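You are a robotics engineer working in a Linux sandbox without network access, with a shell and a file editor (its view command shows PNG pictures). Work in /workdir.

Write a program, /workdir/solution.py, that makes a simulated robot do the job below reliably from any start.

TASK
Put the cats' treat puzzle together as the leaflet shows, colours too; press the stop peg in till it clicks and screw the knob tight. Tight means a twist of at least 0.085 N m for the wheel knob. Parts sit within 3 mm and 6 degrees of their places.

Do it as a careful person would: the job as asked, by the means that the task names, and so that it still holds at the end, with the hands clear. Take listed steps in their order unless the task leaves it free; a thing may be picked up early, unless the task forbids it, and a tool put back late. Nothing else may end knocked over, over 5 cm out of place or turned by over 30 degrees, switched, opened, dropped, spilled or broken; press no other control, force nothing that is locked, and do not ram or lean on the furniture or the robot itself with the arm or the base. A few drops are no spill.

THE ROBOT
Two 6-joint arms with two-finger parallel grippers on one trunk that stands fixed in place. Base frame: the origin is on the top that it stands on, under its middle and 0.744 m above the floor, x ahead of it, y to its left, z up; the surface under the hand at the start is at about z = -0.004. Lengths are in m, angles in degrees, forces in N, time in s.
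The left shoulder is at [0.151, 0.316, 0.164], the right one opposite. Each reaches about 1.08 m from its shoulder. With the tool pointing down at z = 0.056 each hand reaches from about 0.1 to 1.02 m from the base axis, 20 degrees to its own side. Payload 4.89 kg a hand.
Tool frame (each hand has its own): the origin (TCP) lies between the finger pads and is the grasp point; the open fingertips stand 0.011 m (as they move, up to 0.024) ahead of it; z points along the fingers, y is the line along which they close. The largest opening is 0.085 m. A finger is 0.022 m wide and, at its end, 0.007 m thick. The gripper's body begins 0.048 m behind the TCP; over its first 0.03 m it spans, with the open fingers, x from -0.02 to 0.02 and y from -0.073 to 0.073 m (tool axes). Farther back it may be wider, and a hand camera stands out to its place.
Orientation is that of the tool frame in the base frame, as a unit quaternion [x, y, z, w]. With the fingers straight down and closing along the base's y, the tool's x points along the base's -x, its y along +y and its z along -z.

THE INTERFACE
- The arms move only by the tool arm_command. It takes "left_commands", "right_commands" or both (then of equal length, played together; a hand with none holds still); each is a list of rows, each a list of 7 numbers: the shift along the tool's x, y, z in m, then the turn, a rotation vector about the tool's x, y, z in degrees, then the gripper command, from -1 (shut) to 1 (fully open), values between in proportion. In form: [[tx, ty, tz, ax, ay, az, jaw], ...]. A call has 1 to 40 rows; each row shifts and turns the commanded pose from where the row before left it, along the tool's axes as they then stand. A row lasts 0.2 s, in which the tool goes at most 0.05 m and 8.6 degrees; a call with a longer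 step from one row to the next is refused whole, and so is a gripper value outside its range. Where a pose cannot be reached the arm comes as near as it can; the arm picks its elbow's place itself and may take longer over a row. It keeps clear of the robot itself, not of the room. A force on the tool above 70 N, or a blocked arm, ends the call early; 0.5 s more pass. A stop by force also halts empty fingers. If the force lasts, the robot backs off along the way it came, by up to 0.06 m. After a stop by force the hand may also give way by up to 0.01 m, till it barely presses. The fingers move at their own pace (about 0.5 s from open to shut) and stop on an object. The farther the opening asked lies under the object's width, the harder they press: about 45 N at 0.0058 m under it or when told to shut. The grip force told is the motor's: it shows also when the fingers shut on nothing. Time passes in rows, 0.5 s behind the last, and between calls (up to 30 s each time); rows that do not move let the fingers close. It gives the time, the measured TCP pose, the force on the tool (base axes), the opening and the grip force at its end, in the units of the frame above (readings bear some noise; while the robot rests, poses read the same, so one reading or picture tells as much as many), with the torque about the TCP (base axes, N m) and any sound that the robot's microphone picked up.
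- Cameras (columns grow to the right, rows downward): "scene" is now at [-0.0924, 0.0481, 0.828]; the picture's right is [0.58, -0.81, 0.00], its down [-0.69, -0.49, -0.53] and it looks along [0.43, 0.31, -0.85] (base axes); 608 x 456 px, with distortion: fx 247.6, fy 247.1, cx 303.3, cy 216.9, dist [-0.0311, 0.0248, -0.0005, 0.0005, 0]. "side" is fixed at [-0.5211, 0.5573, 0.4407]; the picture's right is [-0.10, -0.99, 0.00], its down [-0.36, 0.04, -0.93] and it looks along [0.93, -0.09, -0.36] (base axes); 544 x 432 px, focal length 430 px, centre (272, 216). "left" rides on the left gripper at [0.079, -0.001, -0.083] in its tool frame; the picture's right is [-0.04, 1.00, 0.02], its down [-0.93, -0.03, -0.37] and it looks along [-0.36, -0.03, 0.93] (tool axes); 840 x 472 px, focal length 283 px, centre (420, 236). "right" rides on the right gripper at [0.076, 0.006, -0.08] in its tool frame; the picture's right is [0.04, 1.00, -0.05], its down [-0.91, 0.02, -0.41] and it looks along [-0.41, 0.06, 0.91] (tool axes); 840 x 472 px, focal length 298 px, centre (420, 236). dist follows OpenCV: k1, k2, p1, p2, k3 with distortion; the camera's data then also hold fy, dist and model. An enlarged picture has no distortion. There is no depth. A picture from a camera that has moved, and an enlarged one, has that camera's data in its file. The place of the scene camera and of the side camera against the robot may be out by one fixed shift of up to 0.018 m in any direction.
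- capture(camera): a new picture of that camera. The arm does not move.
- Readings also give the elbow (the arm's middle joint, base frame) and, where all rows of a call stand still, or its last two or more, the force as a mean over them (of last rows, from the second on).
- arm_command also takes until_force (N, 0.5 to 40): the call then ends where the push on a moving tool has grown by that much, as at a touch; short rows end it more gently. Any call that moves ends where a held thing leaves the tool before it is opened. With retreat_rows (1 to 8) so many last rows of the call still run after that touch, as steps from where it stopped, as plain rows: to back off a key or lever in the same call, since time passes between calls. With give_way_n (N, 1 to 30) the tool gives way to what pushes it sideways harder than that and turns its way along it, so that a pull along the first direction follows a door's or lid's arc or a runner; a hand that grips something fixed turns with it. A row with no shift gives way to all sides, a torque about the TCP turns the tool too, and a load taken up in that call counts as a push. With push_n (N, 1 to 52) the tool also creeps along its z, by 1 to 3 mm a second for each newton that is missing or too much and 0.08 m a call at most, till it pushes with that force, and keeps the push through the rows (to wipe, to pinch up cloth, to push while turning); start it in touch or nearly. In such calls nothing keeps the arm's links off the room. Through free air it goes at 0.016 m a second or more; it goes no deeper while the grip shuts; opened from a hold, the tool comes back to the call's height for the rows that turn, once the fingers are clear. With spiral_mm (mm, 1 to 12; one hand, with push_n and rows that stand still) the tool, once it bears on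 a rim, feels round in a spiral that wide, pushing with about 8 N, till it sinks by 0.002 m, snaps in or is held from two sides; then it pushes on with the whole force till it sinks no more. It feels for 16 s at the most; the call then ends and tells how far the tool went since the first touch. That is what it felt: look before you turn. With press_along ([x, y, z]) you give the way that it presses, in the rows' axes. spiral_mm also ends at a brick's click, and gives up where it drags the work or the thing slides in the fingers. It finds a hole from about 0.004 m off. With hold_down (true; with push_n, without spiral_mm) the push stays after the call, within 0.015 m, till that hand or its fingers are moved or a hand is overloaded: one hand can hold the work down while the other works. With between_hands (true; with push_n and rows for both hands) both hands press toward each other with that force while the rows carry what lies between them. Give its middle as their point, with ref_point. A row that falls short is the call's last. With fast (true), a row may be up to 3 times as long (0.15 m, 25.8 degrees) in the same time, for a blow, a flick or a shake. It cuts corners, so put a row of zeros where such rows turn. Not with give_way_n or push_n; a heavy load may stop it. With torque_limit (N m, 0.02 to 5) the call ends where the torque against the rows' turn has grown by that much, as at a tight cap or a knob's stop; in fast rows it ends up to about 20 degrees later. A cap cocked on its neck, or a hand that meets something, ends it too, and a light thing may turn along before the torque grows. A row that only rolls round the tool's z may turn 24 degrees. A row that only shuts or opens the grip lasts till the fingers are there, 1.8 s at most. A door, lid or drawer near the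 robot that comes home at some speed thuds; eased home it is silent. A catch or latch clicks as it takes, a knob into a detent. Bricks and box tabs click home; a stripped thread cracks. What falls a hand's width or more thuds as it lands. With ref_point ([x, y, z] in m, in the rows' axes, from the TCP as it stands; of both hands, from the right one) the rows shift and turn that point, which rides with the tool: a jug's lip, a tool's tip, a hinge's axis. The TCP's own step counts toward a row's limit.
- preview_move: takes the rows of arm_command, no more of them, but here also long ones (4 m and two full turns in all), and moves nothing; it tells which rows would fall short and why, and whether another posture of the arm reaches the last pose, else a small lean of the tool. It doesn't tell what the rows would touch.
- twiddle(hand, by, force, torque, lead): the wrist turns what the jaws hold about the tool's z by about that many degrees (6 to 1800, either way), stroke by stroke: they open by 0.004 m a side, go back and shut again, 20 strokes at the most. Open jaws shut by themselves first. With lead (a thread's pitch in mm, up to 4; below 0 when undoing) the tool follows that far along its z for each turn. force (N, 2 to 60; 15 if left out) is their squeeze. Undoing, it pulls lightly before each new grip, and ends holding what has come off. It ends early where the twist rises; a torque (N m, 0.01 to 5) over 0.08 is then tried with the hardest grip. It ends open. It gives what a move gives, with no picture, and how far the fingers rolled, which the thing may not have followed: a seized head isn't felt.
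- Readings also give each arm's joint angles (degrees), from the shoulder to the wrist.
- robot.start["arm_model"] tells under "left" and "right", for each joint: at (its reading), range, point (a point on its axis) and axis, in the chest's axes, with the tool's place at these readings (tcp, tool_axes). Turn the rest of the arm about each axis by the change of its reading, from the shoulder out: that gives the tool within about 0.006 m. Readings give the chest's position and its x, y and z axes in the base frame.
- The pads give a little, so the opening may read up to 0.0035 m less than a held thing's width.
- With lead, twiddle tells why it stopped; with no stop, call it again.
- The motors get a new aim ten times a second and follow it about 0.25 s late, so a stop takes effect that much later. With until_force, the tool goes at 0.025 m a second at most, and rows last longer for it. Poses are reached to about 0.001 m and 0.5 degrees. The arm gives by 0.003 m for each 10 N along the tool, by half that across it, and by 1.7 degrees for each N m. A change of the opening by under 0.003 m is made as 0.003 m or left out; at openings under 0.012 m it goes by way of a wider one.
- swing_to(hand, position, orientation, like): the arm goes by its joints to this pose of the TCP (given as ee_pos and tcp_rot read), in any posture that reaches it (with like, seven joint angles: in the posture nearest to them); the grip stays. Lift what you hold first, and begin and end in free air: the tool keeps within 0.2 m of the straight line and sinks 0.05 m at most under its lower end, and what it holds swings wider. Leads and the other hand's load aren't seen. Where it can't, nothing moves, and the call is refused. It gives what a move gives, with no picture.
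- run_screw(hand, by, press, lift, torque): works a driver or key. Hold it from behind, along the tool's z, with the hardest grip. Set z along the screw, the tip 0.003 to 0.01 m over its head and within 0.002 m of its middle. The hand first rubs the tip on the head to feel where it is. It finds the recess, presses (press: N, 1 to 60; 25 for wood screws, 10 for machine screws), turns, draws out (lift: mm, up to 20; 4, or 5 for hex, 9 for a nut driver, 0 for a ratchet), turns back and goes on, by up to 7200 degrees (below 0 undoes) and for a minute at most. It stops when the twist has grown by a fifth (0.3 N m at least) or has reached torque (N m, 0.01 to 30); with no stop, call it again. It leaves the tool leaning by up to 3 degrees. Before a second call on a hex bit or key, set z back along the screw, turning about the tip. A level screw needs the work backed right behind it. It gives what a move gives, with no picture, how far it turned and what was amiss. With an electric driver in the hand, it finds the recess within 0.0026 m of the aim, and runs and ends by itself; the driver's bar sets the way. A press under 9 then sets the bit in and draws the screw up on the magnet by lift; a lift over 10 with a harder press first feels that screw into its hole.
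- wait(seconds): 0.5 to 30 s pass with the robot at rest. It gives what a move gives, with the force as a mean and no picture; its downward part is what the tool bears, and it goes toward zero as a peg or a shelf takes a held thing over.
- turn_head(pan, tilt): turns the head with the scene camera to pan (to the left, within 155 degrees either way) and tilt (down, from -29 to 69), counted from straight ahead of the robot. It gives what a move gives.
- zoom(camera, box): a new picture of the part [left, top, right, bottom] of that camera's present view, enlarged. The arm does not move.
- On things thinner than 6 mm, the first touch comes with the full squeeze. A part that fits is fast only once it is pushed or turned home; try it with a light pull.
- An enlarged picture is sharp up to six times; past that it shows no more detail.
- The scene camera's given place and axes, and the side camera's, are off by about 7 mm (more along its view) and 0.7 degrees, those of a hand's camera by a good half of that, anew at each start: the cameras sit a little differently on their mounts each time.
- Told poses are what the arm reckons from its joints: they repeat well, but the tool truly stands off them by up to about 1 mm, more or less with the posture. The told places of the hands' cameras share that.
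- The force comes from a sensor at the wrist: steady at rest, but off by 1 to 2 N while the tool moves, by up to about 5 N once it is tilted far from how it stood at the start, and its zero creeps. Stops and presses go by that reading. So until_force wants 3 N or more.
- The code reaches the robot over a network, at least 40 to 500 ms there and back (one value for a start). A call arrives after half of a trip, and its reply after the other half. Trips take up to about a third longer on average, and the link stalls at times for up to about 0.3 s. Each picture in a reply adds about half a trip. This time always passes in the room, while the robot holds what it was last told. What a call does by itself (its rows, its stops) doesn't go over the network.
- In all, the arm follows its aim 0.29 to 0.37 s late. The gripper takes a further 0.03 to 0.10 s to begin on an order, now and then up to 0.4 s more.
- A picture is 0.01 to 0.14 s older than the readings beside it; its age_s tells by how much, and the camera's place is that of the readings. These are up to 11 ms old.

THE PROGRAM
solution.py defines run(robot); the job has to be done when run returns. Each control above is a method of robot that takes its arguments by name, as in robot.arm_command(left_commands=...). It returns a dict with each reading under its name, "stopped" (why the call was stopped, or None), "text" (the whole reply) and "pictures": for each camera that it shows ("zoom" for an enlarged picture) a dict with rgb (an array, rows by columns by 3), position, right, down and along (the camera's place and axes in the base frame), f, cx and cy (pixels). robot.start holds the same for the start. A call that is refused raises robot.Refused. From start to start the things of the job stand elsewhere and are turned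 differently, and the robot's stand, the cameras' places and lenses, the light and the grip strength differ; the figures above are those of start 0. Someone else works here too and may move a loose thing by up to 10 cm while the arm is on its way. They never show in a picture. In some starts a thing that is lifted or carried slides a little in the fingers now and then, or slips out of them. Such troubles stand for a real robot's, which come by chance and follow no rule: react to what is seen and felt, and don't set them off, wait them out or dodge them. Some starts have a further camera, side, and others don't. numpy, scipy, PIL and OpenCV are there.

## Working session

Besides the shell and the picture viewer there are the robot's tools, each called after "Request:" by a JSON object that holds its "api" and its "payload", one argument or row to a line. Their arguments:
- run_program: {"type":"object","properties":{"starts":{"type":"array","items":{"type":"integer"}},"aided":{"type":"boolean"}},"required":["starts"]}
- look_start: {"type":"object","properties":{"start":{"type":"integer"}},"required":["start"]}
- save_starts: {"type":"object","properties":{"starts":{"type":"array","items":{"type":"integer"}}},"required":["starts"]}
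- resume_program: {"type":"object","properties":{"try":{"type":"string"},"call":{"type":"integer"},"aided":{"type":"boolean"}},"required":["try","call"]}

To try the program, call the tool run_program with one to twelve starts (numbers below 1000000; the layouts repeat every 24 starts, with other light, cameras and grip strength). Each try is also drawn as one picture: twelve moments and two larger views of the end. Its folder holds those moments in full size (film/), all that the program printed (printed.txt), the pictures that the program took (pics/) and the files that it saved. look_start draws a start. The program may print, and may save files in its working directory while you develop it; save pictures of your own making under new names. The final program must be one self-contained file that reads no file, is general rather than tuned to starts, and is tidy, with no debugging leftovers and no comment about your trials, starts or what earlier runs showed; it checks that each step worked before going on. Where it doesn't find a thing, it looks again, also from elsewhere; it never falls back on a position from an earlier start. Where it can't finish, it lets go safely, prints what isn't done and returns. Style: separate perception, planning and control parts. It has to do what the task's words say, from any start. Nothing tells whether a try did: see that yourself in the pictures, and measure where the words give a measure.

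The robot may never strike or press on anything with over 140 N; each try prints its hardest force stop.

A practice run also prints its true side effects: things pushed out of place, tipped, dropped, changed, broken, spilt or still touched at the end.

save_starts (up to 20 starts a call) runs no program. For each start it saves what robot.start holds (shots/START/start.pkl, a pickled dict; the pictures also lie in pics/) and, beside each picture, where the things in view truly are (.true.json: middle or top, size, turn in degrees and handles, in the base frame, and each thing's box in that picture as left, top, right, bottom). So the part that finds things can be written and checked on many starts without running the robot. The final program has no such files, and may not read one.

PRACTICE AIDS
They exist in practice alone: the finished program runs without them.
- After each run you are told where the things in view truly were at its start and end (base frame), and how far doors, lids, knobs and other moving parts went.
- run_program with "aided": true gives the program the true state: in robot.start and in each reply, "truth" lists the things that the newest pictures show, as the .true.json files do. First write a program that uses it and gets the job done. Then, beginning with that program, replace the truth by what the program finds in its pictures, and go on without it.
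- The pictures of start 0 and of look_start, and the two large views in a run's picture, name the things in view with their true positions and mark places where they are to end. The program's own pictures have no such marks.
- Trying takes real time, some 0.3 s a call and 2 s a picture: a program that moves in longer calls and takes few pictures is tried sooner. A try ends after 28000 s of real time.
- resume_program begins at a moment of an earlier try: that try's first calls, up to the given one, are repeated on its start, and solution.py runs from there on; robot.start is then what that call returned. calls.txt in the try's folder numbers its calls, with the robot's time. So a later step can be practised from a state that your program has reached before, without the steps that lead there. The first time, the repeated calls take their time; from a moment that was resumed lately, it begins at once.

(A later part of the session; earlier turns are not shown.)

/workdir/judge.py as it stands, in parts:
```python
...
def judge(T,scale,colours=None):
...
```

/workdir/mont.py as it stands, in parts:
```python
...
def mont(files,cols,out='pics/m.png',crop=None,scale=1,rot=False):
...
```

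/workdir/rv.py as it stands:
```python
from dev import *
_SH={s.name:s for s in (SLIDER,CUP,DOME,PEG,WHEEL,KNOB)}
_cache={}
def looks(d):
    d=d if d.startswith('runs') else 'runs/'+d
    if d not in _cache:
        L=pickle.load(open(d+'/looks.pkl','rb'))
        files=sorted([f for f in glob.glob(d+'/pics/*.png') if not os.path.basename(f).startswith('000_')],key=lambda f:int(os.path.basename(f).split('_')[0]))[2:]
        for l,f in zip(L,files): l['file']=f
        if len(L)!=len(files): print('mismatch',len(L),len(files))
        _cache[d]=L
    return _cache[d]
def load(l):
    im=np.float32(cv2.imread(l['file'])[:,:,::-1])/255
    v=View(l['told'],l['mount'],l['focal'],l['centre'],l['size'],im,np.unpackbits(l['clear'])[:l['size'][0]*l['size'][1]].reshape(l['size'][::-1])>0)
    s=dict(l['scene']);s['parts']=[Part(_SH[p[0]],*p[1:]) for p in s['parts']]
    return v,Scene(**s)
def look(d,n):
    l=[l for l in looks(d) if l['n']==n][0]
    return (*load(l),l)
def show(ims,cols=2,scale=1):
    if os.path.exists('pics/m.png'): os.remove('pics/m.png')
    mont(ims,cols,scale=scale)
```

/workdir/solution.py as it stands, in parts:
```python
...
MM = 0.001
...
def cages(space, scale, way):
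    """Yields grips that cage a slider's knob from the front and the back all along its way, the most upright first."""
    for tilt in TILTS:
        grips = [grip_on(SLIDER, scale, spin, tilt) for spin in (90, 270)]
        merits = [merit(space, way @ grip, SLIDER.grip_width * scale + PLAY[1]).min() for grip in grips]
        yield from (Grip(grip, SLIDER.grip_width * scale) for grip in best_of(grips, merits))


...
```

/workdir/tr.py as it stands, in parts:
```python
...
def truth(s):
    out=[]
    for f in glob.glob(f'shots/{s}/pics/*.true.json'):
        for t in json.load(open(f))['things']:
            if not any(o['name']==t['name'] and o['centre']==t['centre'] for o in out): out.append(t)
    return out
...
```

Request:
{"api": "run_program", "payload": {
  "starts": [83,84,85,86,87,88,89,90,91,92,93,94]
}}

```text
start 83: the program ran to its end; ended at 824 s after 490 calls; force stops 0; side effects: none; picture: runs/039_start83/film.png
truly, at the start (base frame, m): puzzle board middle [0.413, 0.414, 0.023], turned -131.0 degrees; blue slider middle [0.2, 0.291, 0.013], turned -136.0 degrees; treat cup middle [0.334, 0.65, 0.011], turned -93.0 degrees; blue dome middle [0.655, 0.703, 0.013], turned -137.0 degrees; yellow slider middle [0.021, 0.224, 0.013], turned -150.0 degrees; treat cup middle [0.406, 0.763, 0.011], turned -125.0 degrees; yellow dome middle [0.486, 0.699, 0.013], turned -148.0 degrees; red slider middle [0.094, 0.303, 0.013], turned -124.0 degrees; treat cup middle [0.474, 0.798, 0.011], turned -141.0 degrees; red dome middle [0.612, 0.613, 0.013], turned -155.0 degrees; treat wheel middle [0.247, 0.159, 0.005], turned -152.0 degrees; stop peg middle [0.22, 0.237, 0.011], turned -108.0 degrees; wheel knob middle [0.058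, 0.056, 0.004], turned -135.0 degrees; puzzle leaflet middle [0.652, 0.292, 0.134], turned -127.0 degrees
truly, at the end (base frame, m): puzzle board middle [0.412, 0.414, 0.023], turned -131.0 degrees; blue slider middle [0.439, 0.524, 0.04], turned -132.0 degrees; treat cup middle [0.528, 0.473, 0.026], turned -135.0 degrees; blue dome middle [0.479, 0.418, 0.053], turned -150.0 degrees; yellow slider middle [0.404, 0.485, 0.04], turned -132.0 degrees; treat cup middle [0.48, 0.418, 0.026], turned -167.0 degrees; yellow dome middle [0.43, 0.363, 0.053], turned -174.0 degrees; red slider middle [0.368, 0.443, 0.04], turned -133.0 degrees; treat cup middle [0.431, 0.363, 0.026], turned 177.0 degrees; red dome middle [0.527, 0.473, 0.053], turned -169.0 degrees; treat wheel middle [0.377, 0.301, 0.032], turned -132.0 degrees; stop peg middle [0.33, 0.399, 0.026], turned -23.0 degrees; wheel knob middle [0.377, 0.302, 0.051], turned -47.0 degrees; puzzle leaflet middle [0.652, 0.292, 0.134], turned -127.0 degrees
The puzzle is together.

start 84: the program ran to its end; ended at 914 s after 492 calls; force stops 0; side effects: none; picture: runs/039_start84/film.png
truly, at the start (base frame, m): puzzle board middle [0.26, 0.346, 0.025], turned -116.0 degrees; blue slider middle [0.08, 0.04, 0.016], turned 147.0 degrees; treat cup middle [0.309, 0.528, 0.014], turned -121.0 degrees; blue dome middle [0.595, 0.671, 0.016], turned -129.0 degrees; yellow slider middle [0.382, 0.643, 0.016], turned -16.0 degrees; treat cup middle [0.193, 0.517, 0.014], turned -124.0 degrees; yellow dome middle [0.466, 0.626, 0.016], turned -90.0 degrees; red slider middle [0.114, -0.055, 0.016], turned 115.0 degrees; treat cup middle [0.213, 0.125, 0.014], turned -80.0 degrees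; red dome middle [0.509, 0.458, 0.016], turned -171.0 degrees; treat wheel middle [0.261, 0.017, 0.008], turned -110.0 degrees; stop peg middle [0.109, 0.117, 0.014], turned -150.0 degrees; wheel knob middle [0.126, -0.109, 0.008], turned -106.0 degrees; puzzle leaflet middle [0.544, 0.11, 0.124], turned -118.0 degrees
truly, at the end (base frame, m): puzzle board middle [0.258, 0.345, 0.025], turned -117.0 degrees; blue slider middle [0.257, 0.447, 0.04], turned 62.0 degrees; treat cup middle [0.285, 0.305, 0.027], turned -179.0 degrees; blue dome middle [0.316, 0.363, 0.051], turned -155.0 degrees; yellow slider middle [0.235, 0.405, 0.04], turned -118.0 degrees; treat cup middle [0.346, 0.422, 0.027], turned 178.0 degrees; yellow dome middle [0.284, 0.305, 0.051], turned -134.0 degrees; red slider middle [0.213, 0.362, 0.04], turned 61.0 degrees; treat cup middle [0.316, 0.363, 0.027], turned -17.0 degrees; red dome middle [0.345, 0.422, 0.051], turned -153.0 degrees; treat wheel middle [0.252, 0.24, 0.033], turned -117.0 degrees; stop peg middle [0.189, 0.314, 0.027], turned -145.0 degrees; wheel knob middle [0.252, 0.239, 0.05], turned -6.0 degrees; puzzle leaflet middle [0.544, 0.11, 0.124], turned -118.0 degrees
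blue slider: the blue slider is not where it was
The puzzle is together.

start 85: the program ran to its end; ended at 845 s after 520 calls; force stops 0; side effects: none; picture: runs/039_start85/film.png
truly, at the start (base frame, m): puzzle board middle [0.398, 0.302, 0.015], turned -129.0 degrees; red slider middle [0.67, 0.494, 0.006], turned -64.0 degrees; treat cup middle [0.28, 0.527, 0.004], turned -132.0 degrees; red dome middle [0.152, 0.284, 0.007], turned -94.0 degrees; blue slider middle [0.209, 0.172, 0.006], turned -148.0 degrees; treat cup middle [0.477, 0.616, 0.004], turned -164.0 degrees; blue dome middle [0.605, 0.422, 0.007], turned -102.0 degrees; yellow slider middle [0.013, 0.203, 0.006], turned -172.0 degrees; treat cup middle [0.663, 0.588, 0.004], turned -118.0 degrees; yellow dome middle [0.601, 0.696, 0.007], turned -154.0 degrees; treat wheel middle [0.25, 0.098, -0.001], turned -135.0 degrees; stop peg middle [0.053, 0.122, 0.004], turned -151.0 degrees; wheel knob middle [0.125, -0.022, -0.002], turned -108.0 degrees; puzzle leaflet middle [0.631, 0.164, 0.124], turned -144.0 degrees
truly, at the end (base frame, m): puzzle board middle [0.397, 0.302, 0.015], turned -130.0 degrees; red slider middle [0.417, 0.398, 0.03], turned -128.0 degrees; treat cup middle [0.496, 0.357, 0.017], turned -172.0 degrees; red dome middle [0.455, 0.307, 0.041], turned -43.0 degrees; blue slider middle [0.387, 0.362, 0.03], turned -130.0 degrees; treat cup middle [0.455, 0.308, 0.017], turned 155.0 degrees; blue dome middle [0.413, 0.258, 0.041], turned -125.0 degrees; yellow slider middle [0.357, 0.325, 0.03], turned -130.0 degrees; treat cup middle [0.413, 0.258, 0.017], turned -155.0 degrees; yellow dome middle [0.497, 0.357, 0.041], turned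 166.0 degrees; treat wheel middle [0.368, 0.203, 0.023], turned -130.0 degrees; stop peg middle [0.324, 0.287, 0.018], turned -35.0 degrees; wheel knob middle [0.368, 0.203, 0.04], turned -137.0 degrees
The puzzle is together.

start 86: the program ran to its end; ended at 930 s after 536 calls; force stops 0; side effects: none; picture: runs/039_start86/film.png
truly, at the start (base frame, m): puzzle board middle [0.409, 0.344, 0.018], turned -129.0 degrees; blue slider middle [0.157, 0.04, 0.008], turned 134.0 degrees; treat cup middle [0.373, 0.51, 0.006], turned -155.0 degrees; blue dome middle [0.692, 0.653, 0.009], turned -164.0 degrees; yellow slider middle [0.118, 0.117, 0.008], turned -157.0 degrees; treat cup middle [0.605, 0.47, 0.006], turned -114.0 degrees; yellow dome middle [0.228, 0.122, 0.009], turned -153.0 degrees; red slider middle [0.494, 0.585, 0.008], turned -145.0 degrees; treat cup middle [0.485, 0.68, 0.006], turned -170.0 degrees; red dome middle [0.622, 0.573, 0.009], turned -169.0 degrees; treat wheel middle [0.279, 0.061, 0.001], turned -137.0 degrees; stop peg middle [0.184, 0.368, 0.006], turned -135.0 degrees; wheel knob middle [0.075, 0.05, 0.0], turned -166.0 degrees; puzzle leaflet middle [0.657, 0.256, 0.119], turned -133.0 degrees
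truly, at the end (base frame, m): puzzle board middle [0.405, 0.344, 0.018], turned -130.0 degrees; blue slider middle [0.429, 0.446, 0.034], turned -130.0 degrees; treat cup middle [0.423, 0.298, 0.02], turned -150.0 degrees; blue dome middle [0.467, 0.35, 0.045], turned 171.0 degrees; yellow slider middle [0.397, 0.409, 0.034], turned -131.0 degrees; treat cup middle [0.512, 0.401, 0.02], turned -93.0 degrees; yellow dome middle [0.422, 0.298, 0.045], turned -103.0 degrees; red slider middle [0.365, 0.371, 0.034], turned -131.0 degrees; treat cup middle [0.468, 0.35, 0.02], turned 149.0 degrees; red dome middle [0.511, 0.401, 0.045], turned -178.0 degrees; treat wheel middle [0.375, 0.241, 0.026], turned -131.0 degrees; stop peg middle [0.329, 0.33, 0.021], turned -29.0 degrees; wheel knob middle [0.375, 0.241, 0.044], turned -79.0 degrees
The puzzle is together.

start 87: the program ran to its end; ended at 813 s after 475 calls; force stops 0; side effects: none; picture: runs/039_start87/film.png
truly, at the start (base frame, m): puzzle board middle [0.4, 0.386, 0.026], turned -130.0 degrees; red slider middle [0.535, 0.533, 0.016], turned -73.0 degrees; treat cup middle [0.091, 0.29, 0.014], turned -122.0 degrees; red dome middle [0.484, 0.585, 0.017], turned -137.0 degrees; yellow slider middle [0.419, 0.635, 0.016], turned -166.0 degrees; treat cup middle [0.133, 0.04, 0.014], turned -100.0 degrees; yellow dome middle [0.629, 0.485, 0.017], turned -113.0 degrees; blue slider middle [0.237, 0.252, 0.016], turned -108.0 degrees; treat cup middle [0.481, 0.744, 0.014], turned -94.0 degrees; blue dome middle [0.548, 0.721, 0.017], turned -145.0 degrees; treat wheel middle [0.32, 0.17, 0.008], turned -130.0 degrees; stop peg middle [0.164, 0.135, 0.014], turned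 -165.0 degrees; wheel knob middle [0.029, 0.106, 0.008], turned -148.0 degrees; puzzle leaflet middle [0.656, 0.202, 0.124], turned -121.0 degrees
truly, at the end (base frame, m): puzzle board middle [0.399, 0.386, 0.026], turned -131.0 degrees; red slider middle [0.423, 0.491, 0.042], turned -131.0 degrees; treat cup middle [0.463, 0.39, 0.028], turned 17.0 degrees; red dome middle [0.463, 0.39, 0.054], turned -149.0 degrees; yellow slider middle [0.39, 0.452, 0.042], turned -130.0 degrees; treat cup middle [0.417, 0.337, 0.028], turned -48.0 degrees; yellow dome middle [0.417, 0.337, 0.054], turned -108.0 degrees; blue slider middle [0.356, 0.413, 0.042], turned -131.0 degrees; treat cup middle [0.509, 0.443, 0.028], turned -120.0 degrees; blue dome middle [0.508, 0.443, 0.054], turned -171.0 degrees; treat wheel middle [0.367, 0.279, 0.034], turned -130.0 degrees; stop peg middle [0.32, 0.371, 0.028], turned -65.0 degrees; wheel knob middle [0.366, 0.279, 0.053], turned -93.0 degrees
steel cup: the steel cup is not where it was
The puzzle is together.

start 88: the program ran to its end; ended at 837 s after 501 calls; force stops 0; side effects: none; picture: runs/039_start88/film.png
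truly, at the start (base frame, m): puzzle board middle [0.312, 0.315, 0.025], turned -128.0 degrees; blue slider middle [0.136, -0.065, 0.015], turned 29.0 degrees; treat cup middle [0.29, 0.535, 0.013], turned -146.0 degrees; blue dome middle [0.45, 0.729, 0.016], turned -92.0 degrees; yellow slider middle [0.168, 0.147, 0.015], turned 64.0 degrees; treat cup middle [0.475, 0.42, 0.013], turned -163.0 degrees; yellow dome middle [0.082, 0.274, 0.016], turned -127.0 degrees; red slider middle [0.54, 0.546, 0.015], turned -113.0 degrees; treat cup middle [0.406, 0.627, 0.013], turned -119.0 degrees; red dome middle [0.545, 0.377, 0.016], turned -145.0 degrees; treat wheel middle [0.222, 0.056, 0.007], turned -93.0 degrees; stop peg middle [0.074, 0.121, 0.013], turned -135.0 degrees; wheel knob middle [0.001, 0.109, 0.007], turned -83.0 degrees; puzzle leaflet middle [0.497, 0.088, 0.126], turned -121.0 degrees
truly, at the end (base frame, m): puzzle board middle [0.309, 0.315, 0.025], turned -130.0 degrees; blue slider middle [0.331, 0.417, 0.04], turned 52.0 degrees; treat cup middle [0.371, 0.321, 0.027], turned 159.0 degrees; blue dome middle [0.371, 0.321, 0.051], turned -148.0 degrees; yellow slider middle [0.3, 0.379, 0.04], turned 49.0 degrees; treat cup middle [0.414, 0.373, 0.027], turned -158.0 degrees; yellow dome middle [0.326, 0.269, 0.051], turned -60.0 degrees; red slider middle [0.268, 0.341, 0.04], turned -128.0 degrees; treat cup middle [0.327, 0.269, 0.027], turned -173.0 degrees; red dome middle [0.414, 0.373, 0.051], turned 176.0 degrees; treat wheel middle [0.28, 0.211, 0.033], turned -130.0 degrees; stop peg middle [0.234, 0.3, 0.027], turned -170.0 degrees; wheel knob middle [0.28, 0.211, 0.05], turned 175.0 degrees; puzzle leaflet middle [0.497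, 0.088, 0.126], turned -121.0 degrees
yellow slider: the yellow slider is not where it was
The puzzle is together.

start 89: the program ran to its end; ended at 1002 s after 551 calls; force stops 0; side effects: none; picture: runs/039_start89/film.png
truly, at the start (base frame, m): puzzle board middle [0.388, 0.351, 0.024], turned -126.0 degrees; blue slider middle [0.208, 0.212, 0.014], turned -131.0 degrees; treat cup middle [0.143, 0.15, 0.012], turned -111.0 degrees; blue dome middle [0.575, 0.489, 0.014], turned -144.0 degrees; yellow slider middle [0.329, 0.541, 0.014], turned -153.0 degrees; treat cup middle [0.405, 0.62, 0.012], turned -137.0 degrees; yellow dome middle [0.501, 0.577, 0.014], turned -144.0 degrees; red slider middle [0.147, 0.286, 0.014], turned -106.0 degrees; treat cup middle [0.415, 0.779, 0.012], turned -122.0 degrees; red dome middle [0.541, 0.698, 0.014], turned -141.0 degrees; treat wheel middle [0.277, 0.147, 0.005], turned -140.0 degrees; stop peg middle [0.19, 0.056, 0.012], turned -136.0 degrees; wheel knob middle [0.048, 0.164, 0.005], turned -148.0 degrees; puzzle leaflet middle [0.634, 0.229, 0.129], turned -117.0 degrees
truly, at the end (base frame, m): puzzle board middle [0.384, 0.351, 0.024], turned -127.0 degrees; blue slider middle [0.403, 0.464, 0.041], turned -126.0 degrees; treat cup middle [0.406, 0.302, 0.026], turned -59.0 degrees; blue dome middle [0.451, 0.361, 0.054], turned -48.0 degrees; yellow slider middle [0.371, 0.422, 0.041], turned -126.0 degrees; treat cup middle [0.497, 0.419, 0.026], turned -159.0 degrees; yellow dome middle [0.405, 0.301, 0.054], turned -167.0 degrees; red slider middle [0.338, 0.38, 0.041], turned -128.0 degrees; treat cup middle [0.451, 0.36, 0.026], turned -174.0 degrees;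 red dome middle [0.496, 0.419, 0.054], turned -162.0 degrees; treat wheel middle [0.356, 0.237, 0.033], turned -127.0 degrees; stop peg middle [0.302, 0.331, 0.027], turned 29.0 degrees; wheel knob middle [0.356, 0.236, 0.052], turned 85.0 degrees; puzzle leaflet middle [0.634, 0.229, 0.129], turned -117.0 degrees
blue dome: the blue dome is not where it was
The puzzle is together.

start 90: the program ran to its end; ended at 905 s after 576 calls; force stops 0; side effects: none; picture: runs/039_start90/film.png
truly, at the start (base frame, m): puzzle board middle [0.305, 0.397, 0.025], turned -119.0 degrees; red slider middle [0.029, 0.198, 0.015], turned -161.0 degrees; treat cup middle [0.392, 0.57, 0.013], turned -122.0 degrees; red dome middle [0.616, 0.467, 0.015], turned -160.0 degrees; yellow slider middle [0.096, 0.164, 0.015], turned -146.0 degrees; treat cup middle [0.495, 0.563, 0.013], turned -109.0 degrees; yellow dome middle [0.655, 0.671, 0.015], turned -164.0 degrees; blue slider middle [0.431, 0.705, 0.015], turned 94.0 degrees; treat cup middle [0.099, 0.264, 0.013], turned -163.0 degrees; blue dome middle [0.656, 0.533, 0.015], turned -125.0 degrees; treat wheel middle [0.196, 0.155, 0.006], turned -122.0 degrees; stop peg middle [0.194, 0.047, 0.013], turned -163.0 degrees; wheel knob middle [0.055, -0.063, 0.006], turned -169.0 degrees; puzzle leaflet middle [0.516, 0.194, 0.14], turned -130.0 degrees
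truly, at the end (base frame, m): puzzle board middle [0.303, 0.397, 0.025], turned -120.0 degrees; red slider middle [0.307, 0.506, 0.041], turned 59.0 degrees; treat cup middle [0.366, 0.414, 0.027], turned -137.0 degrees; red dome middle [0.366, 0.414, 0.053], turned -175.0 degrees; yellow slider middle [0.281, 0.462, 0.041], turned -121.0 degrees; treat cup middle [0.402, 0.475, 0.027], turned -110.0 degrees; yellow dome middle [0.33, 0.352, 0.053], turned -179.0 degrees; blue slider middle [0.256, 0.417, 0.041], turned 60.0 degrees; treat cup middle [0.331, 0.352, 0.027], turned -89.0 degrees; blue dome middle [0.402, 0.475, 0.053], turned -124.0 degrees; treat wheel middle [0.291, 0.283, 0.033], turned -120.0 degrees; stop peg middle [0.228, 0.367, 0.027], turned 133.0 degrees; wheel knob middle [0.291, 0.283, 0.052], turned -44.0 degrees; puzzle leaflet middle [0.516, 0.194, 0.14], turned -130.0 degrees
red slider: the red slider is not where it was
The puzzle is together.

start 91: the program ran to its end; ended at 1058 s after 536 calls; force stops 0; side effects: none; picture: runs/039_start91/film.png
truly, at the start (base frame, m): puzzle board middle [0.299, 0.201, 0.021], turned -97.0 degrees; blue slider middle [0.271, 0.593, 0.012], turned 39.0 degrees; treat cup middle [0.331, 0.415, 0.01], turned -131.0 degrees; blue dome middle [0.474, 0.464, 0.012], turned -99.0 degrees; yellow slider middle [0.194, 0.506, 0.012], turned -6.0 degrees; treat cup middle [0.218, -0.117, 0.01], turned -100.0 degrees; yellow dome middle [0.282, 0.499, 0.012], turned -55.0 degrees; red slider middle [0.171, -0.035, 0.012], turned -96.0 degrees; treat cup middle [0.257, -0.049, 0.01], turned -99.0 degrees; red dome middle [0.339, 0.683, 0.012], turned -90.0 degrees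; treat wheel middle [0.34, -0.062, 0.004], turned -54.0 degrees; stop peg middle [0.311, -0.183, 0.01], turned -149.0 degrees; wheel knob middle [0.112, -0.099, 0.004], turned -117.0 degrees; puzzle leaflet middle [0.606, 0.083, 0.128], turned -88.0 degrees
truly, at the end (base frame, m): puzzle board middle [0.297, 0.202, 0.021], turned -98.0 degrees; blue slider middle [0.262, 0.297, 0.036], turned -98.0 degrees; treat cup middle [0.354, 0.303, 0.023], turned -155.0 degrees; blue dome middle [0.345, 0.237, 0.047], turned -138.0 degrees; yellow slider middle [0.256, 0.25, 0.036], turned -98.0 degrees; treat cup middle [0.336, 0.172, 0.023], turned -63.0 degrees; yellow dome middle [0.337, 0.173, 0.047], turned -107.0 degrees; red slider middle [0.25, 0.202, 0.036], turned 82.0 degrees; treat cup middle [0.346, 0.238, 0.023], turned -62.0 degrees; red dome middle [0.353, 0.303, 0.047], turned -143.0 degrees; treat wheel middle [0.326, 0.1, 0.029], turned -98.0 degrees; stop peg middle [0.243, 0.15, 0.023], turned 165.0 degrees; wheel knob middle [0.327, 0.101, 0.046], turned -173.0 degrees
The puzzle is together.

start 92: the program ran to its end; ended at 751 s after 464 calls; force stops 0; side effects: none; picture: runs/039_start92/film.png
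truly, at the start (base frame, m): puzzle board middle [0.27, 0.299, 0.017], turned -134.0 degrees; red slider middle [0.446, 0.422, 0.008], turned 136.0 degrees; treat cup middle [0.177, 0.093, 0.006], turned -81.0 degrees; red dome middle [0.421, 0.491, 0.008], turned -134.0 degrees; yellow slider middle [0.239, 0.578, 0.008], turned 108.0 degrees; treat cup middle [0.09, -0.025, 0.006], turned -134.0 degrees; yellow dome middle [0.041, 0.084, 0.008], turned -161.0 degrees; blue slider middle [0.522, 0.623, 0.008], turned 129.0 degrees; treat cup middle [0.35, 0.533, 0.006], turned -83.0 degrees; blue dome middle [0.392, 0.645, 0.008], turned -127.0 degrees; treat wheel middle [0.293, 0.028, 0.0], turned -124.0 degrees; stop peg middle [0.151, -0.071, 0.006], turned -152.0 degrees; wheel knob middle [0.088, -0.164, 0.0], turned -114.0 degrees; puzzle leaflet middle [0.606, 0.147, 0.135], turned -119.0 degrees
truly, at the end (base frame, m): puzzle board middle [0.268, 0.299, 0.017], turned -135.0 degrees; red slider middle [0.297, 0.394, 0.032], turned 44.0 degrees; treat cup middle [0.373, 0.346, 0.019], turned -52.0 degrees; red dome middle [0.327, 0.298, 0.043], turned -164.0 degrees; yellow slider middle [0.264, 0.361, 0.032], turned 45.0 degrees; treat cup middle [0.282, 0.253, 0.019], turned -117.0 degrees; yellow dome middle [0.282, 0.253, 0.043], turned -101.0 degrees; blue slider middle [0.231, 0.328, 0.032], turned 45.0 degrees; treat cup middle [0.327, 0.299, 0.019], turned -127.0 degrees; blue dome middle [0.373, 0.346, 0.043], turned -171.0 degrees; treat wheel middle [0.231, 0.203, 0.024], turned -135.0 degrees; stop peg middle [0.195, 0.291, 0.019], turned -98.0 degrees; wheel knob middle [0.232, 0.203, 0.041], turned 71.0 degrees; puzzle leaflet middle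 [0.606, 0.147, 0.135], turned -119.0 degrees
The puzzle is together.

start 93: the program ran to its end; ended at 845 s after 500 calls; force stops 0; side effects: none; picture: runs/039_start93/film.png
truly, at the start (base frame, m): puzzle board middle [0.293, 0.145, 0.017], turned -98.0 degrees; red slider middle [0.361, 0.491, 0.008], turned -85.0 degrees; treat cup middle [0.148, 0.188, 0.006], turned -109.0 degrees; red dome middle [0.114, -0.181, 0.009], turned -99.0 degrees; yellow slider middle [0.17, -0.226, 0.008], turned -97.0 degrees; treat cup middle [0.337, 0.324, 0.006], turned -111.0 degrees; yellow dome middle [0.412, 0.355, 0.009], turned -125.0 degrees; blue slider middle [0.183, -0.093, 0.008], turned -105.0 degrees; treat cup middle [0.181, 0.425, 0.006], turned -62.0 degrees; blue dome middle [0.385, 0.583, 0.009], turned -112.0 degrees; treat wheel middle [0.292, -0.136, 0.0], turned -106.0 degrees; stop peg middle [0.235, -0.259, 0.006], turned -124.0 degrees; wheel knob middle [0.255, -0.398, 0.0], turned -71.0 degrees; puzzle leaflet middle [0.576, 0.076, 0.116], turned -81.0 degrees
truly, at the end (base frame, m): puzzle board middle [0.292, 0.145, 0.017], turned -98.0 degrees; red slider middle [0.258, 0.241, 0.033], turned -96.0 degrees; treat cup middle [0.34, 0.182, 0.02], turned -73.0 degrees; red dome middle [0.34, 0.181, 0.044], turned -61.0 degrees; yellow slider middle [0.25, 0.193, 0.033], turned -98.0 degrees; treat cup middle [0.331, 0.115, 0.02], turned -179.0 degrees; yellow dome middle [0.331, 0.115, 0.044], turned 137.0 degrees; blue slider middle [0.244, 0.146, 0.033], turned -98.0 degrees; treat cup middle [0.35, 0.248, 0.02], turned -160.0 degrees; blue dome middle [0.349, 0.248, 0.044], turned -166.0 degrees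; treat wheel middle [0.321, 0.042, 0.025], turned -98.0 degrees; stop peg middle [0.236, 0.093, 0.02], turned -157.0 degrees; wheel knob middle [0.321, 0.043, 0.043], turned -63.0 degrees
The puzzle is together.

start 94: the program ran to its end; ended at 846 s after 489 calls; force stops 0; side effects: none; picture: runs/039_start94/film.png
truly, at the start (base frame, m): puzzle board middle [0.384, 0.227, 0.025], turned -146.0 degrees; blue slider middle [0.156, 0.308, 0.015], turned -136.0 degrees; treat cup middle [0.377, 0.588, 0.014], turned -164.0 degrees; blue dome middle [0.494, 0.422, 0.016], turned -149.0 degrees; yellow slider middle [0.434, 0.481, 0.015], turned 174.0 degrees; treat cup middle [0.023, 0.176, 0.014], turned -150.0 degrees; yellow dome middle [0.489, 0.565, 0.016], turned -143.0 degrees; red slider middle [0.098, 0.268, 0.015], turned -86.0 degrees; treat cup middle [0.543, 0.493, 0.014], turned -156.0 degrees; red dome middle [0.613, 0.663, 0.016], turned -128.0 degrees; treat wheel middle [0.217, 0.045, 0.008], turned -174.0 degrees; stop peg middle [0.112, 0.021, 0.014], turned -116.0 degrees; wheel knob middle [0.082, 0.114, 0.008], turned -116.0 degrees; puzzle leaflet middle [0.622, 0.122, 0.136], turned -149.0 degrees
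truly, at the end (base frame, m): puzzle board middle [0.382, 0.227, 0.025], turned -147.0 degrees; blue slider middle [0.431, 0.314, 0.04], turned -150.0 degrees; treat cup middle [0.494, 0.25, 0.027], turned 122.0 degrees; blue dome middle [0.439, 0.214, 0.05], turned -176.0 degrees; yellow slider middle [0.391, 0.288, 0.04], turned -149.0 degrees; treat cup middle [0.44, 0.215, 0.027], turned -103.0 degrees; yellow dome middle [0.385, 0.181, 0.05], turned 174.0 degrees; red slider middle [0.352, 0.263, 0.04], turned 31.0 degrees; treat cup middle [0.385, 0.18, 0.027], turned 147.0 degrees; red dome middle [0.494, 0.25, 0.05], turned 176.0 degrees; treat wheel middle [0.326, 0.141, 0.032], turned -148.0 degrees; stop peg middle [0.309, 0.235, 0.027], turned -87.0 degrees; wheel knob middle [0.325, 0.141, 0.049], turned -79.0 degrees
steel cup: the steel cup is not where it was
The puzzle is together.
```

```bash
cd /workdir && ls runs/039_start83 runs/039_start83/film; ls runs/039_start83/pics | head -8;  ls runs/039_start83/pics | wc -l; cat cmp.py; tail -22 runs/039_start83/calls.txt
```

```text
runs/039_start83:
calls.txt
film
film.png
pics
printed.txt
solution.py

runs/039_start83/film:
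00_0s.png
01_31s.png
02_77s.png
03_103s.png
04_130s.png
05_172s.png
06_243s.png
07_304s.png
08_380s.png
09_472s.png
10_731s.png
11_824s.png
000_left.json
000_left.png
000_right.json
000_right.png
000_scene.json
000_scene.png
000_side.json
000_side.png
316
from rv import *
def pair(d,w=420,marks=False):
    L=looks(d);out=[]
    l=[l for l in L if 'read_leaflet' in l['by']][-1];v,sc=load(l)
    fr,s=leaflet_plan(sc);items=[(v,fr,s)]
    l=[l for l in L if 'track_board' in l['by']][-1];l=([l for l in L if 'disturbed' in l['by'] and 'track_board' in l['by']] or [l])[0]
    v,sc=load(l);items.append((v,sc.board@pose(Z*0.012),sc.scale))
    for v,fr,s in items:
        pl=v.as_plan(fr,180*s,360*s/w);im=bgr(pl,False)
        if marks:
            for q in SLIDER_STOPS+WELLS+[STUD,PEG_HOLE,(STUD[0]+27,STUD[1]),(-150,-95),(150,95),(150,-95),(-150,95)]:
                cv2.drawMarker(im,tuple(pl.project(apply(fr,np.array([*q,0])*s)).round().astype(int).tolist()),(255,255,255),cv2.MARKER_CROSS,9,1)
        out.append(cv2.resize(im[int(w*0.17):int(w*0.83)],(w,int(w*0.66))))
    return out
if __name__=='__main__':
    D=sorted(glob.glob('runs/'+sys.argv[1]+'*'));ims=[]
    for d in D:
        a,b=pair(d,190);im=np.hstack([a,b]);cv2.putText(im,d.split('start')[1],(2,12),0,0.45,(255,0,255),1);ims.append(im)
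    show(ims,3)
469 795.4 s preview_move
470 799.5 s arm_command
471 799.6 s capture
472 801.3 s arm_command
473 802.9 s arm_command
474 804.0 s arm_command
475 807.6 s arm_command
476 809.4 s arm_command
477 809.5 s capture
478 810.0 s zoom
479 810.4 s preview_move
480 816.0 s arm_command
481 816.0 s capture
482 816.2 s capture
483 816.7 s zoom
484 817.0 s zoom
485 817.3 s zoom
486 817.6 s zoom
487 817.8 s zoom
488 818.1 s zoom
489 818.4 s preview_move
490 823.8 s arm_command
```

View /workdir/runs/039_start94/film.png

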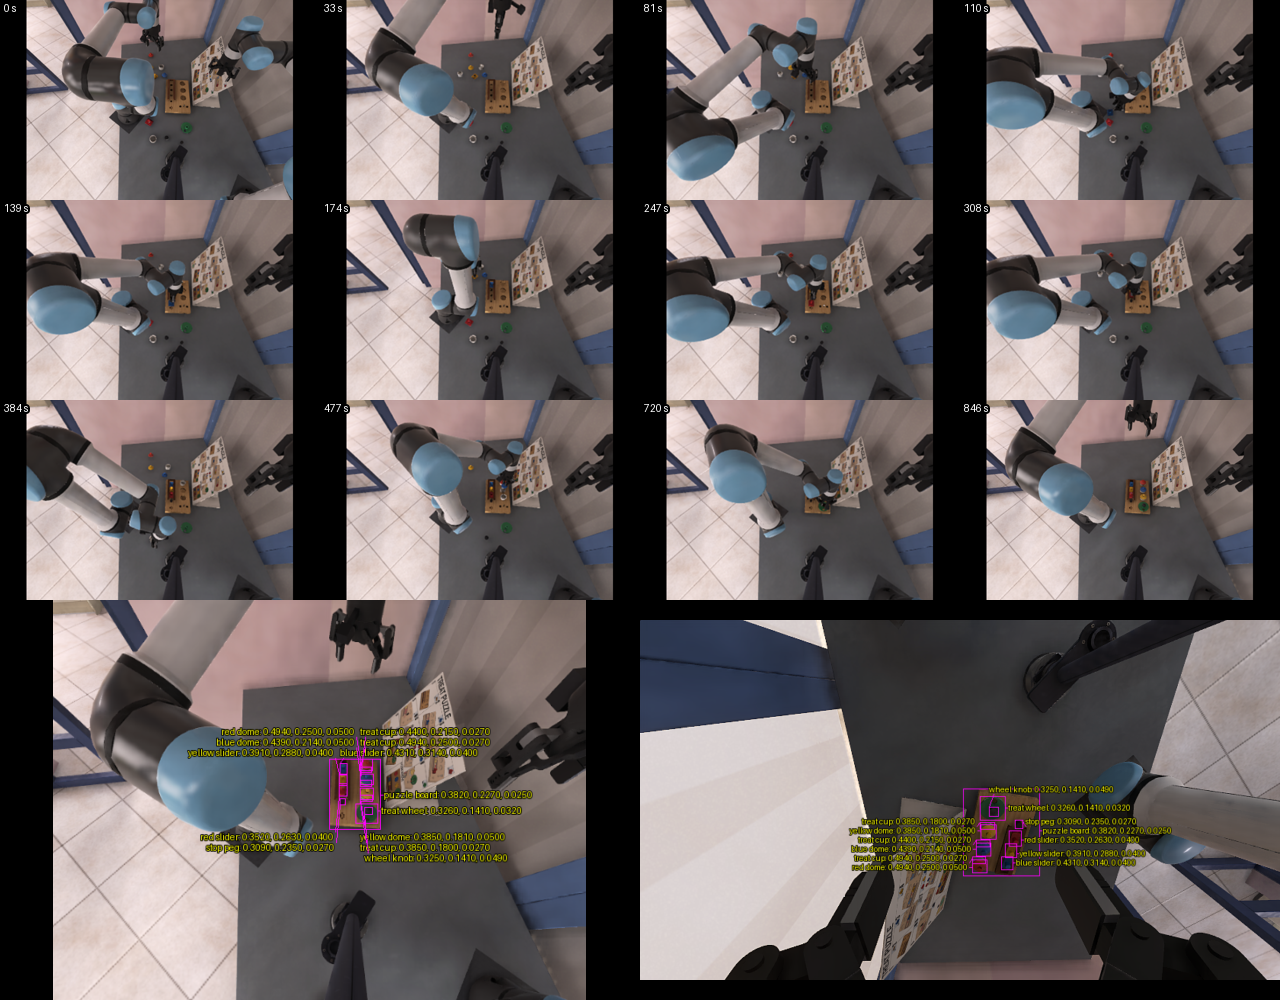

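```bash
cd /workdir && md5sum solution.py && cat > jt.py <<'E'
from judge import *
NAMES=['puzzle board','a slider','treat cup','a dome','b slider','treat cup','b dome','c slider','treat cup','c dome','treat wheel','stop peg','wheel knob']
COL=dict(r='red',y='yellow',b='blue')
def check(txt):
    for line in txt.strip().split('\n'):
        s,cols,rest=line.split(' ',2);T=[]
        for n,x in zip(NAMES,rest.split(';')):
            v=[float(k) for k in x.split()]
            if n[1]==' ': n=COL[cols['abc'.index(n[0])]]+n[1:]
            T.append(dict(name=n,centre=np.array(v[:3])*MM,yaw=v[3] if len(v)>3 else 0))
        b=[t for t in truth(int(s)%24) if t['name']=='puzzle board'][0]
        print(s,judge(T,max(b['size'])/300))
def sheet(run):
    ims=[]
    for d in sorted(glob.glob('runs/'+run+'*'),key=lambda d:int(d.split('start')[1])):
        F=sorted(glob.glob(d+'/pics/*.png'),key=lambda f:int(os.path.basename(f).split('_')[0]))
        if not F: continue
        a=[f for f in F if 'zoom' in f][0];b=[f for f in F if 'left' in f][-1]
        A=cv2.imread(a);B=cv2.imread(b)
        hsv=cv2.cvtColor(B,cv2.COLOR_BGR2HSV)
        A=cv2.resize(A[:,130:710],(258,210),interpolation=cv2.INTER_AREA);B=cv2.resize(B[:,130:710],(258,210),interpolation=cv2.INTER_AREA)
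        im=np.hstack([A,B]);cv2.putText(im,d.split('start')[1],(2,16),0,0.6,(255,0,255),2);ims.append(im)
    if os.path.exists('pics/m.png'): os.remove('pics/m.png')
    mont(ims,3)
E
python3 - <<'E'
from jt import *
print([t for t in truth(11) if t['name']=='puzzle board'][0])
check('''
83 byr 412 414 23 -131;439 524 40 -132;528 473 26;479 418 53;404 485 40 -132;480 418 26;430 363 53;368 443 40 -133;431 363 26;527 473 53;377 301 32 -132;330 399 26;377 302 51
84 byr 258 345 25 -117;257 447 40 62;285 305 27;316 363 51;235 405 40 -118;346 422 27;284 305 51;213 362 40 61;316 363 27;345 422 51;252 240 33 -117;189 314 27;252 239 50
85 rby 397 302 15 -130;417 398 30 -128;496 357 17;455 307 41;387 362 30 -130;455 308 17;413 258 41;357 325 30 -130;413 258 17;497 357 41;368 203 23 -130;324 287 18;368 203 40
86 byr 405 344 18 -130;429 446 34 -130;423 298 20;467 350 45;397 409 34 -131;512 401 20;422 298 45;365 371 34 -131;468 350 20;511 401 45;375 241 26 -131;329 330 21;375 241 44
87 ryb 399 386 26 -131;423 491 42 -131;463 390 28;463 390 54;390 452 42 -130;417 337 28;417 337 54;356 413 42 -131;509 443 28;508 443 54;367 279 34 -130;320 371 28;366 279 53
88 byr 309 315 25 -130;331 417 40 52;371 321 27;371 321 51;300 379 40 49;414 373 27;326 269 51;268 341 40 -128;327 269 27;414 373 51;280 211 33 -130;234 300 27;280 211 50
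89 byr 384 351 24 -127;403 464 41 -126;406 302 26;451 361 54;371 422 41 -126;497 419 26;405 301 54;338 380 41 -128;451 360 26;496 419 54;356 237 33 -127;302 331 27;356 236 52
90 ryb 303 397 25 -120;307 506 41 59;366 414 27;366 414 53;281 462 41 -121;402 475 27;330 352 53;256 417 41 60;331 352 27;402 475 53;291 283 33 -120;228 367 27;291 283 52
91 byr 297 202 21 -98;262 297 36 -98;354 303 23;345 237 47;256 250 36 -98;336 172 23;337 173 47;250 202 36 82;346 238 23;353 303 47;326 100 29 -98;243 150 23;327 101 46
92 ryb 268 299 17 -135;297 394 32 44;373 346 19;327 298 43;264 361 32 45;282 253 19;282 253 43;231 328 32 45;327 299 19;373 346 43;231 203 24 -135;195 291 19;232 203 41
93 ryb 292 145 17 -98;258 241 33 -96;340 182 20;340 181 44;250 193 33 -98;331 115 20;331 115 44;244 146 33 -98;350 248 20;349 248 44;321 42 25 -98;236 93 20;321 43 43
94 byr 382 227 25 -147;431 314 40 -150;494 250 27;439 214 50;391 288 40 -149;440 215 27;385 181 50;352 263 40 31;385 180 27;494 250 50;326 141 32 -148;309 235 27;325 141 49
''')
sheet('039')
E
```

```text
c31604cbd9da700a6d59f1113995aa98  solution.py
{'name': 'puzzle board', 'centre': [0.413, 0.414, 0.023], 'size': [0.316, 0.2, 0.057], 'yaw': -131.0, 'tilt': 0, 'foot_top_z': [-0.005, 0.052], 'box': [210, 237, 353, 335]}
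83 slider 1.7 z-0.3 2° | peg 0.5 z+0.6 | cup 0.5 z+0.6 | dome 1.2 z+0.0 | wheel 0.8 z+0.3 1° | knob 0.3 z+0.3 byr/rby
84 slider 1.5 z-0.6 2° | peg 0.3 z-0.1 | cup 0.8 z-0.1 | dome 1.5 z-0.9 | wheel 0.6 z+0.2 0° | knob 0.4 z+0.2 byr/rby
85 slider 1.9 z-0.2 2° | peg 0.5 z+0.9 | cup 0.6 z-0.1 | dome 1.0 z-0.3 | wheel 0.1 z+0.4 0° | knob 0.1 z+0.8 rby/yrb
86 slider 0.7 z+0.0 1° | peg 0.9 z+0.8 | cup 0.9 z-0.2 | dome 1.2 z-0.6 | wheel 0.3 z-0.0 1° | knob 0.3 z+0.5 byr/rby
87 slider 1.2 z-0.5 1° | peg 0.7 z-0.3 | cup 0.2 z-0.3 | dome 0.9 z-0.5 | wheel 1.0 z-0.3 1° | knob 0.3 z+0.7 ryb/bry
88 slider 0.9 z-0.9 2° | peg 0.2 z-0.2 | cup 0.5 z-0.2 | dome 1.4 z-1.5 | wheel 0.5 z+0.0 0° | knob 0.5 z-0.4 byr/rby
89 slider 1.9 z-0.5 2° | peg 0.3 z+0.6 | cup 1.0 z-0.4 | dome 1.0 z-0.3 | wheel 0.9 z+0.2 1° | knob 0.1 z+0.1 byr/rby
90 slider 1.2 z-0.8 1° | peg 0.4 z-0.3 | cup 0.6 z-0.3 | dome 0.7 z-1.0 | wheel 0.7 z-0.4 0° | knob 0.7 z+0.2 ryb/bry
91 slider 1.0 z-0.5 0° | peg 0.1 z-0.1 | cup 0.7 z-0.1 | dome 1.2 z-0.8 | wheel 0.9 z+0.2 0° | knob 0.6 z+0.2 byr/rby
92 slider 0.6 z-0.2 1° | peg 0.2 z-0.1 | cup 0.6 z-0.1 | dome 1.6 z-0.4 | wheel 0.8 z-0.6 0° | knob 0.6 z-0.3 ryb/bry
93 slider 0.8 z+0.3 2° | peg 0.5 z+0.9 | cup 0.5 z+0.9 | dome 0.7 z-0.1 | wheel 0.9 z+0.1 0° | knob 0.2 z+1.0 ryb/bry
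94 slider 0.6 z-0.2 3° | peg 0.4 z-0.1 | cup 0.3 z-0.1 | dome 1.3 z-1.4 | wheel 0.8 z-0.6 1° | knob 0.2 z-0.3 byr/rby
```

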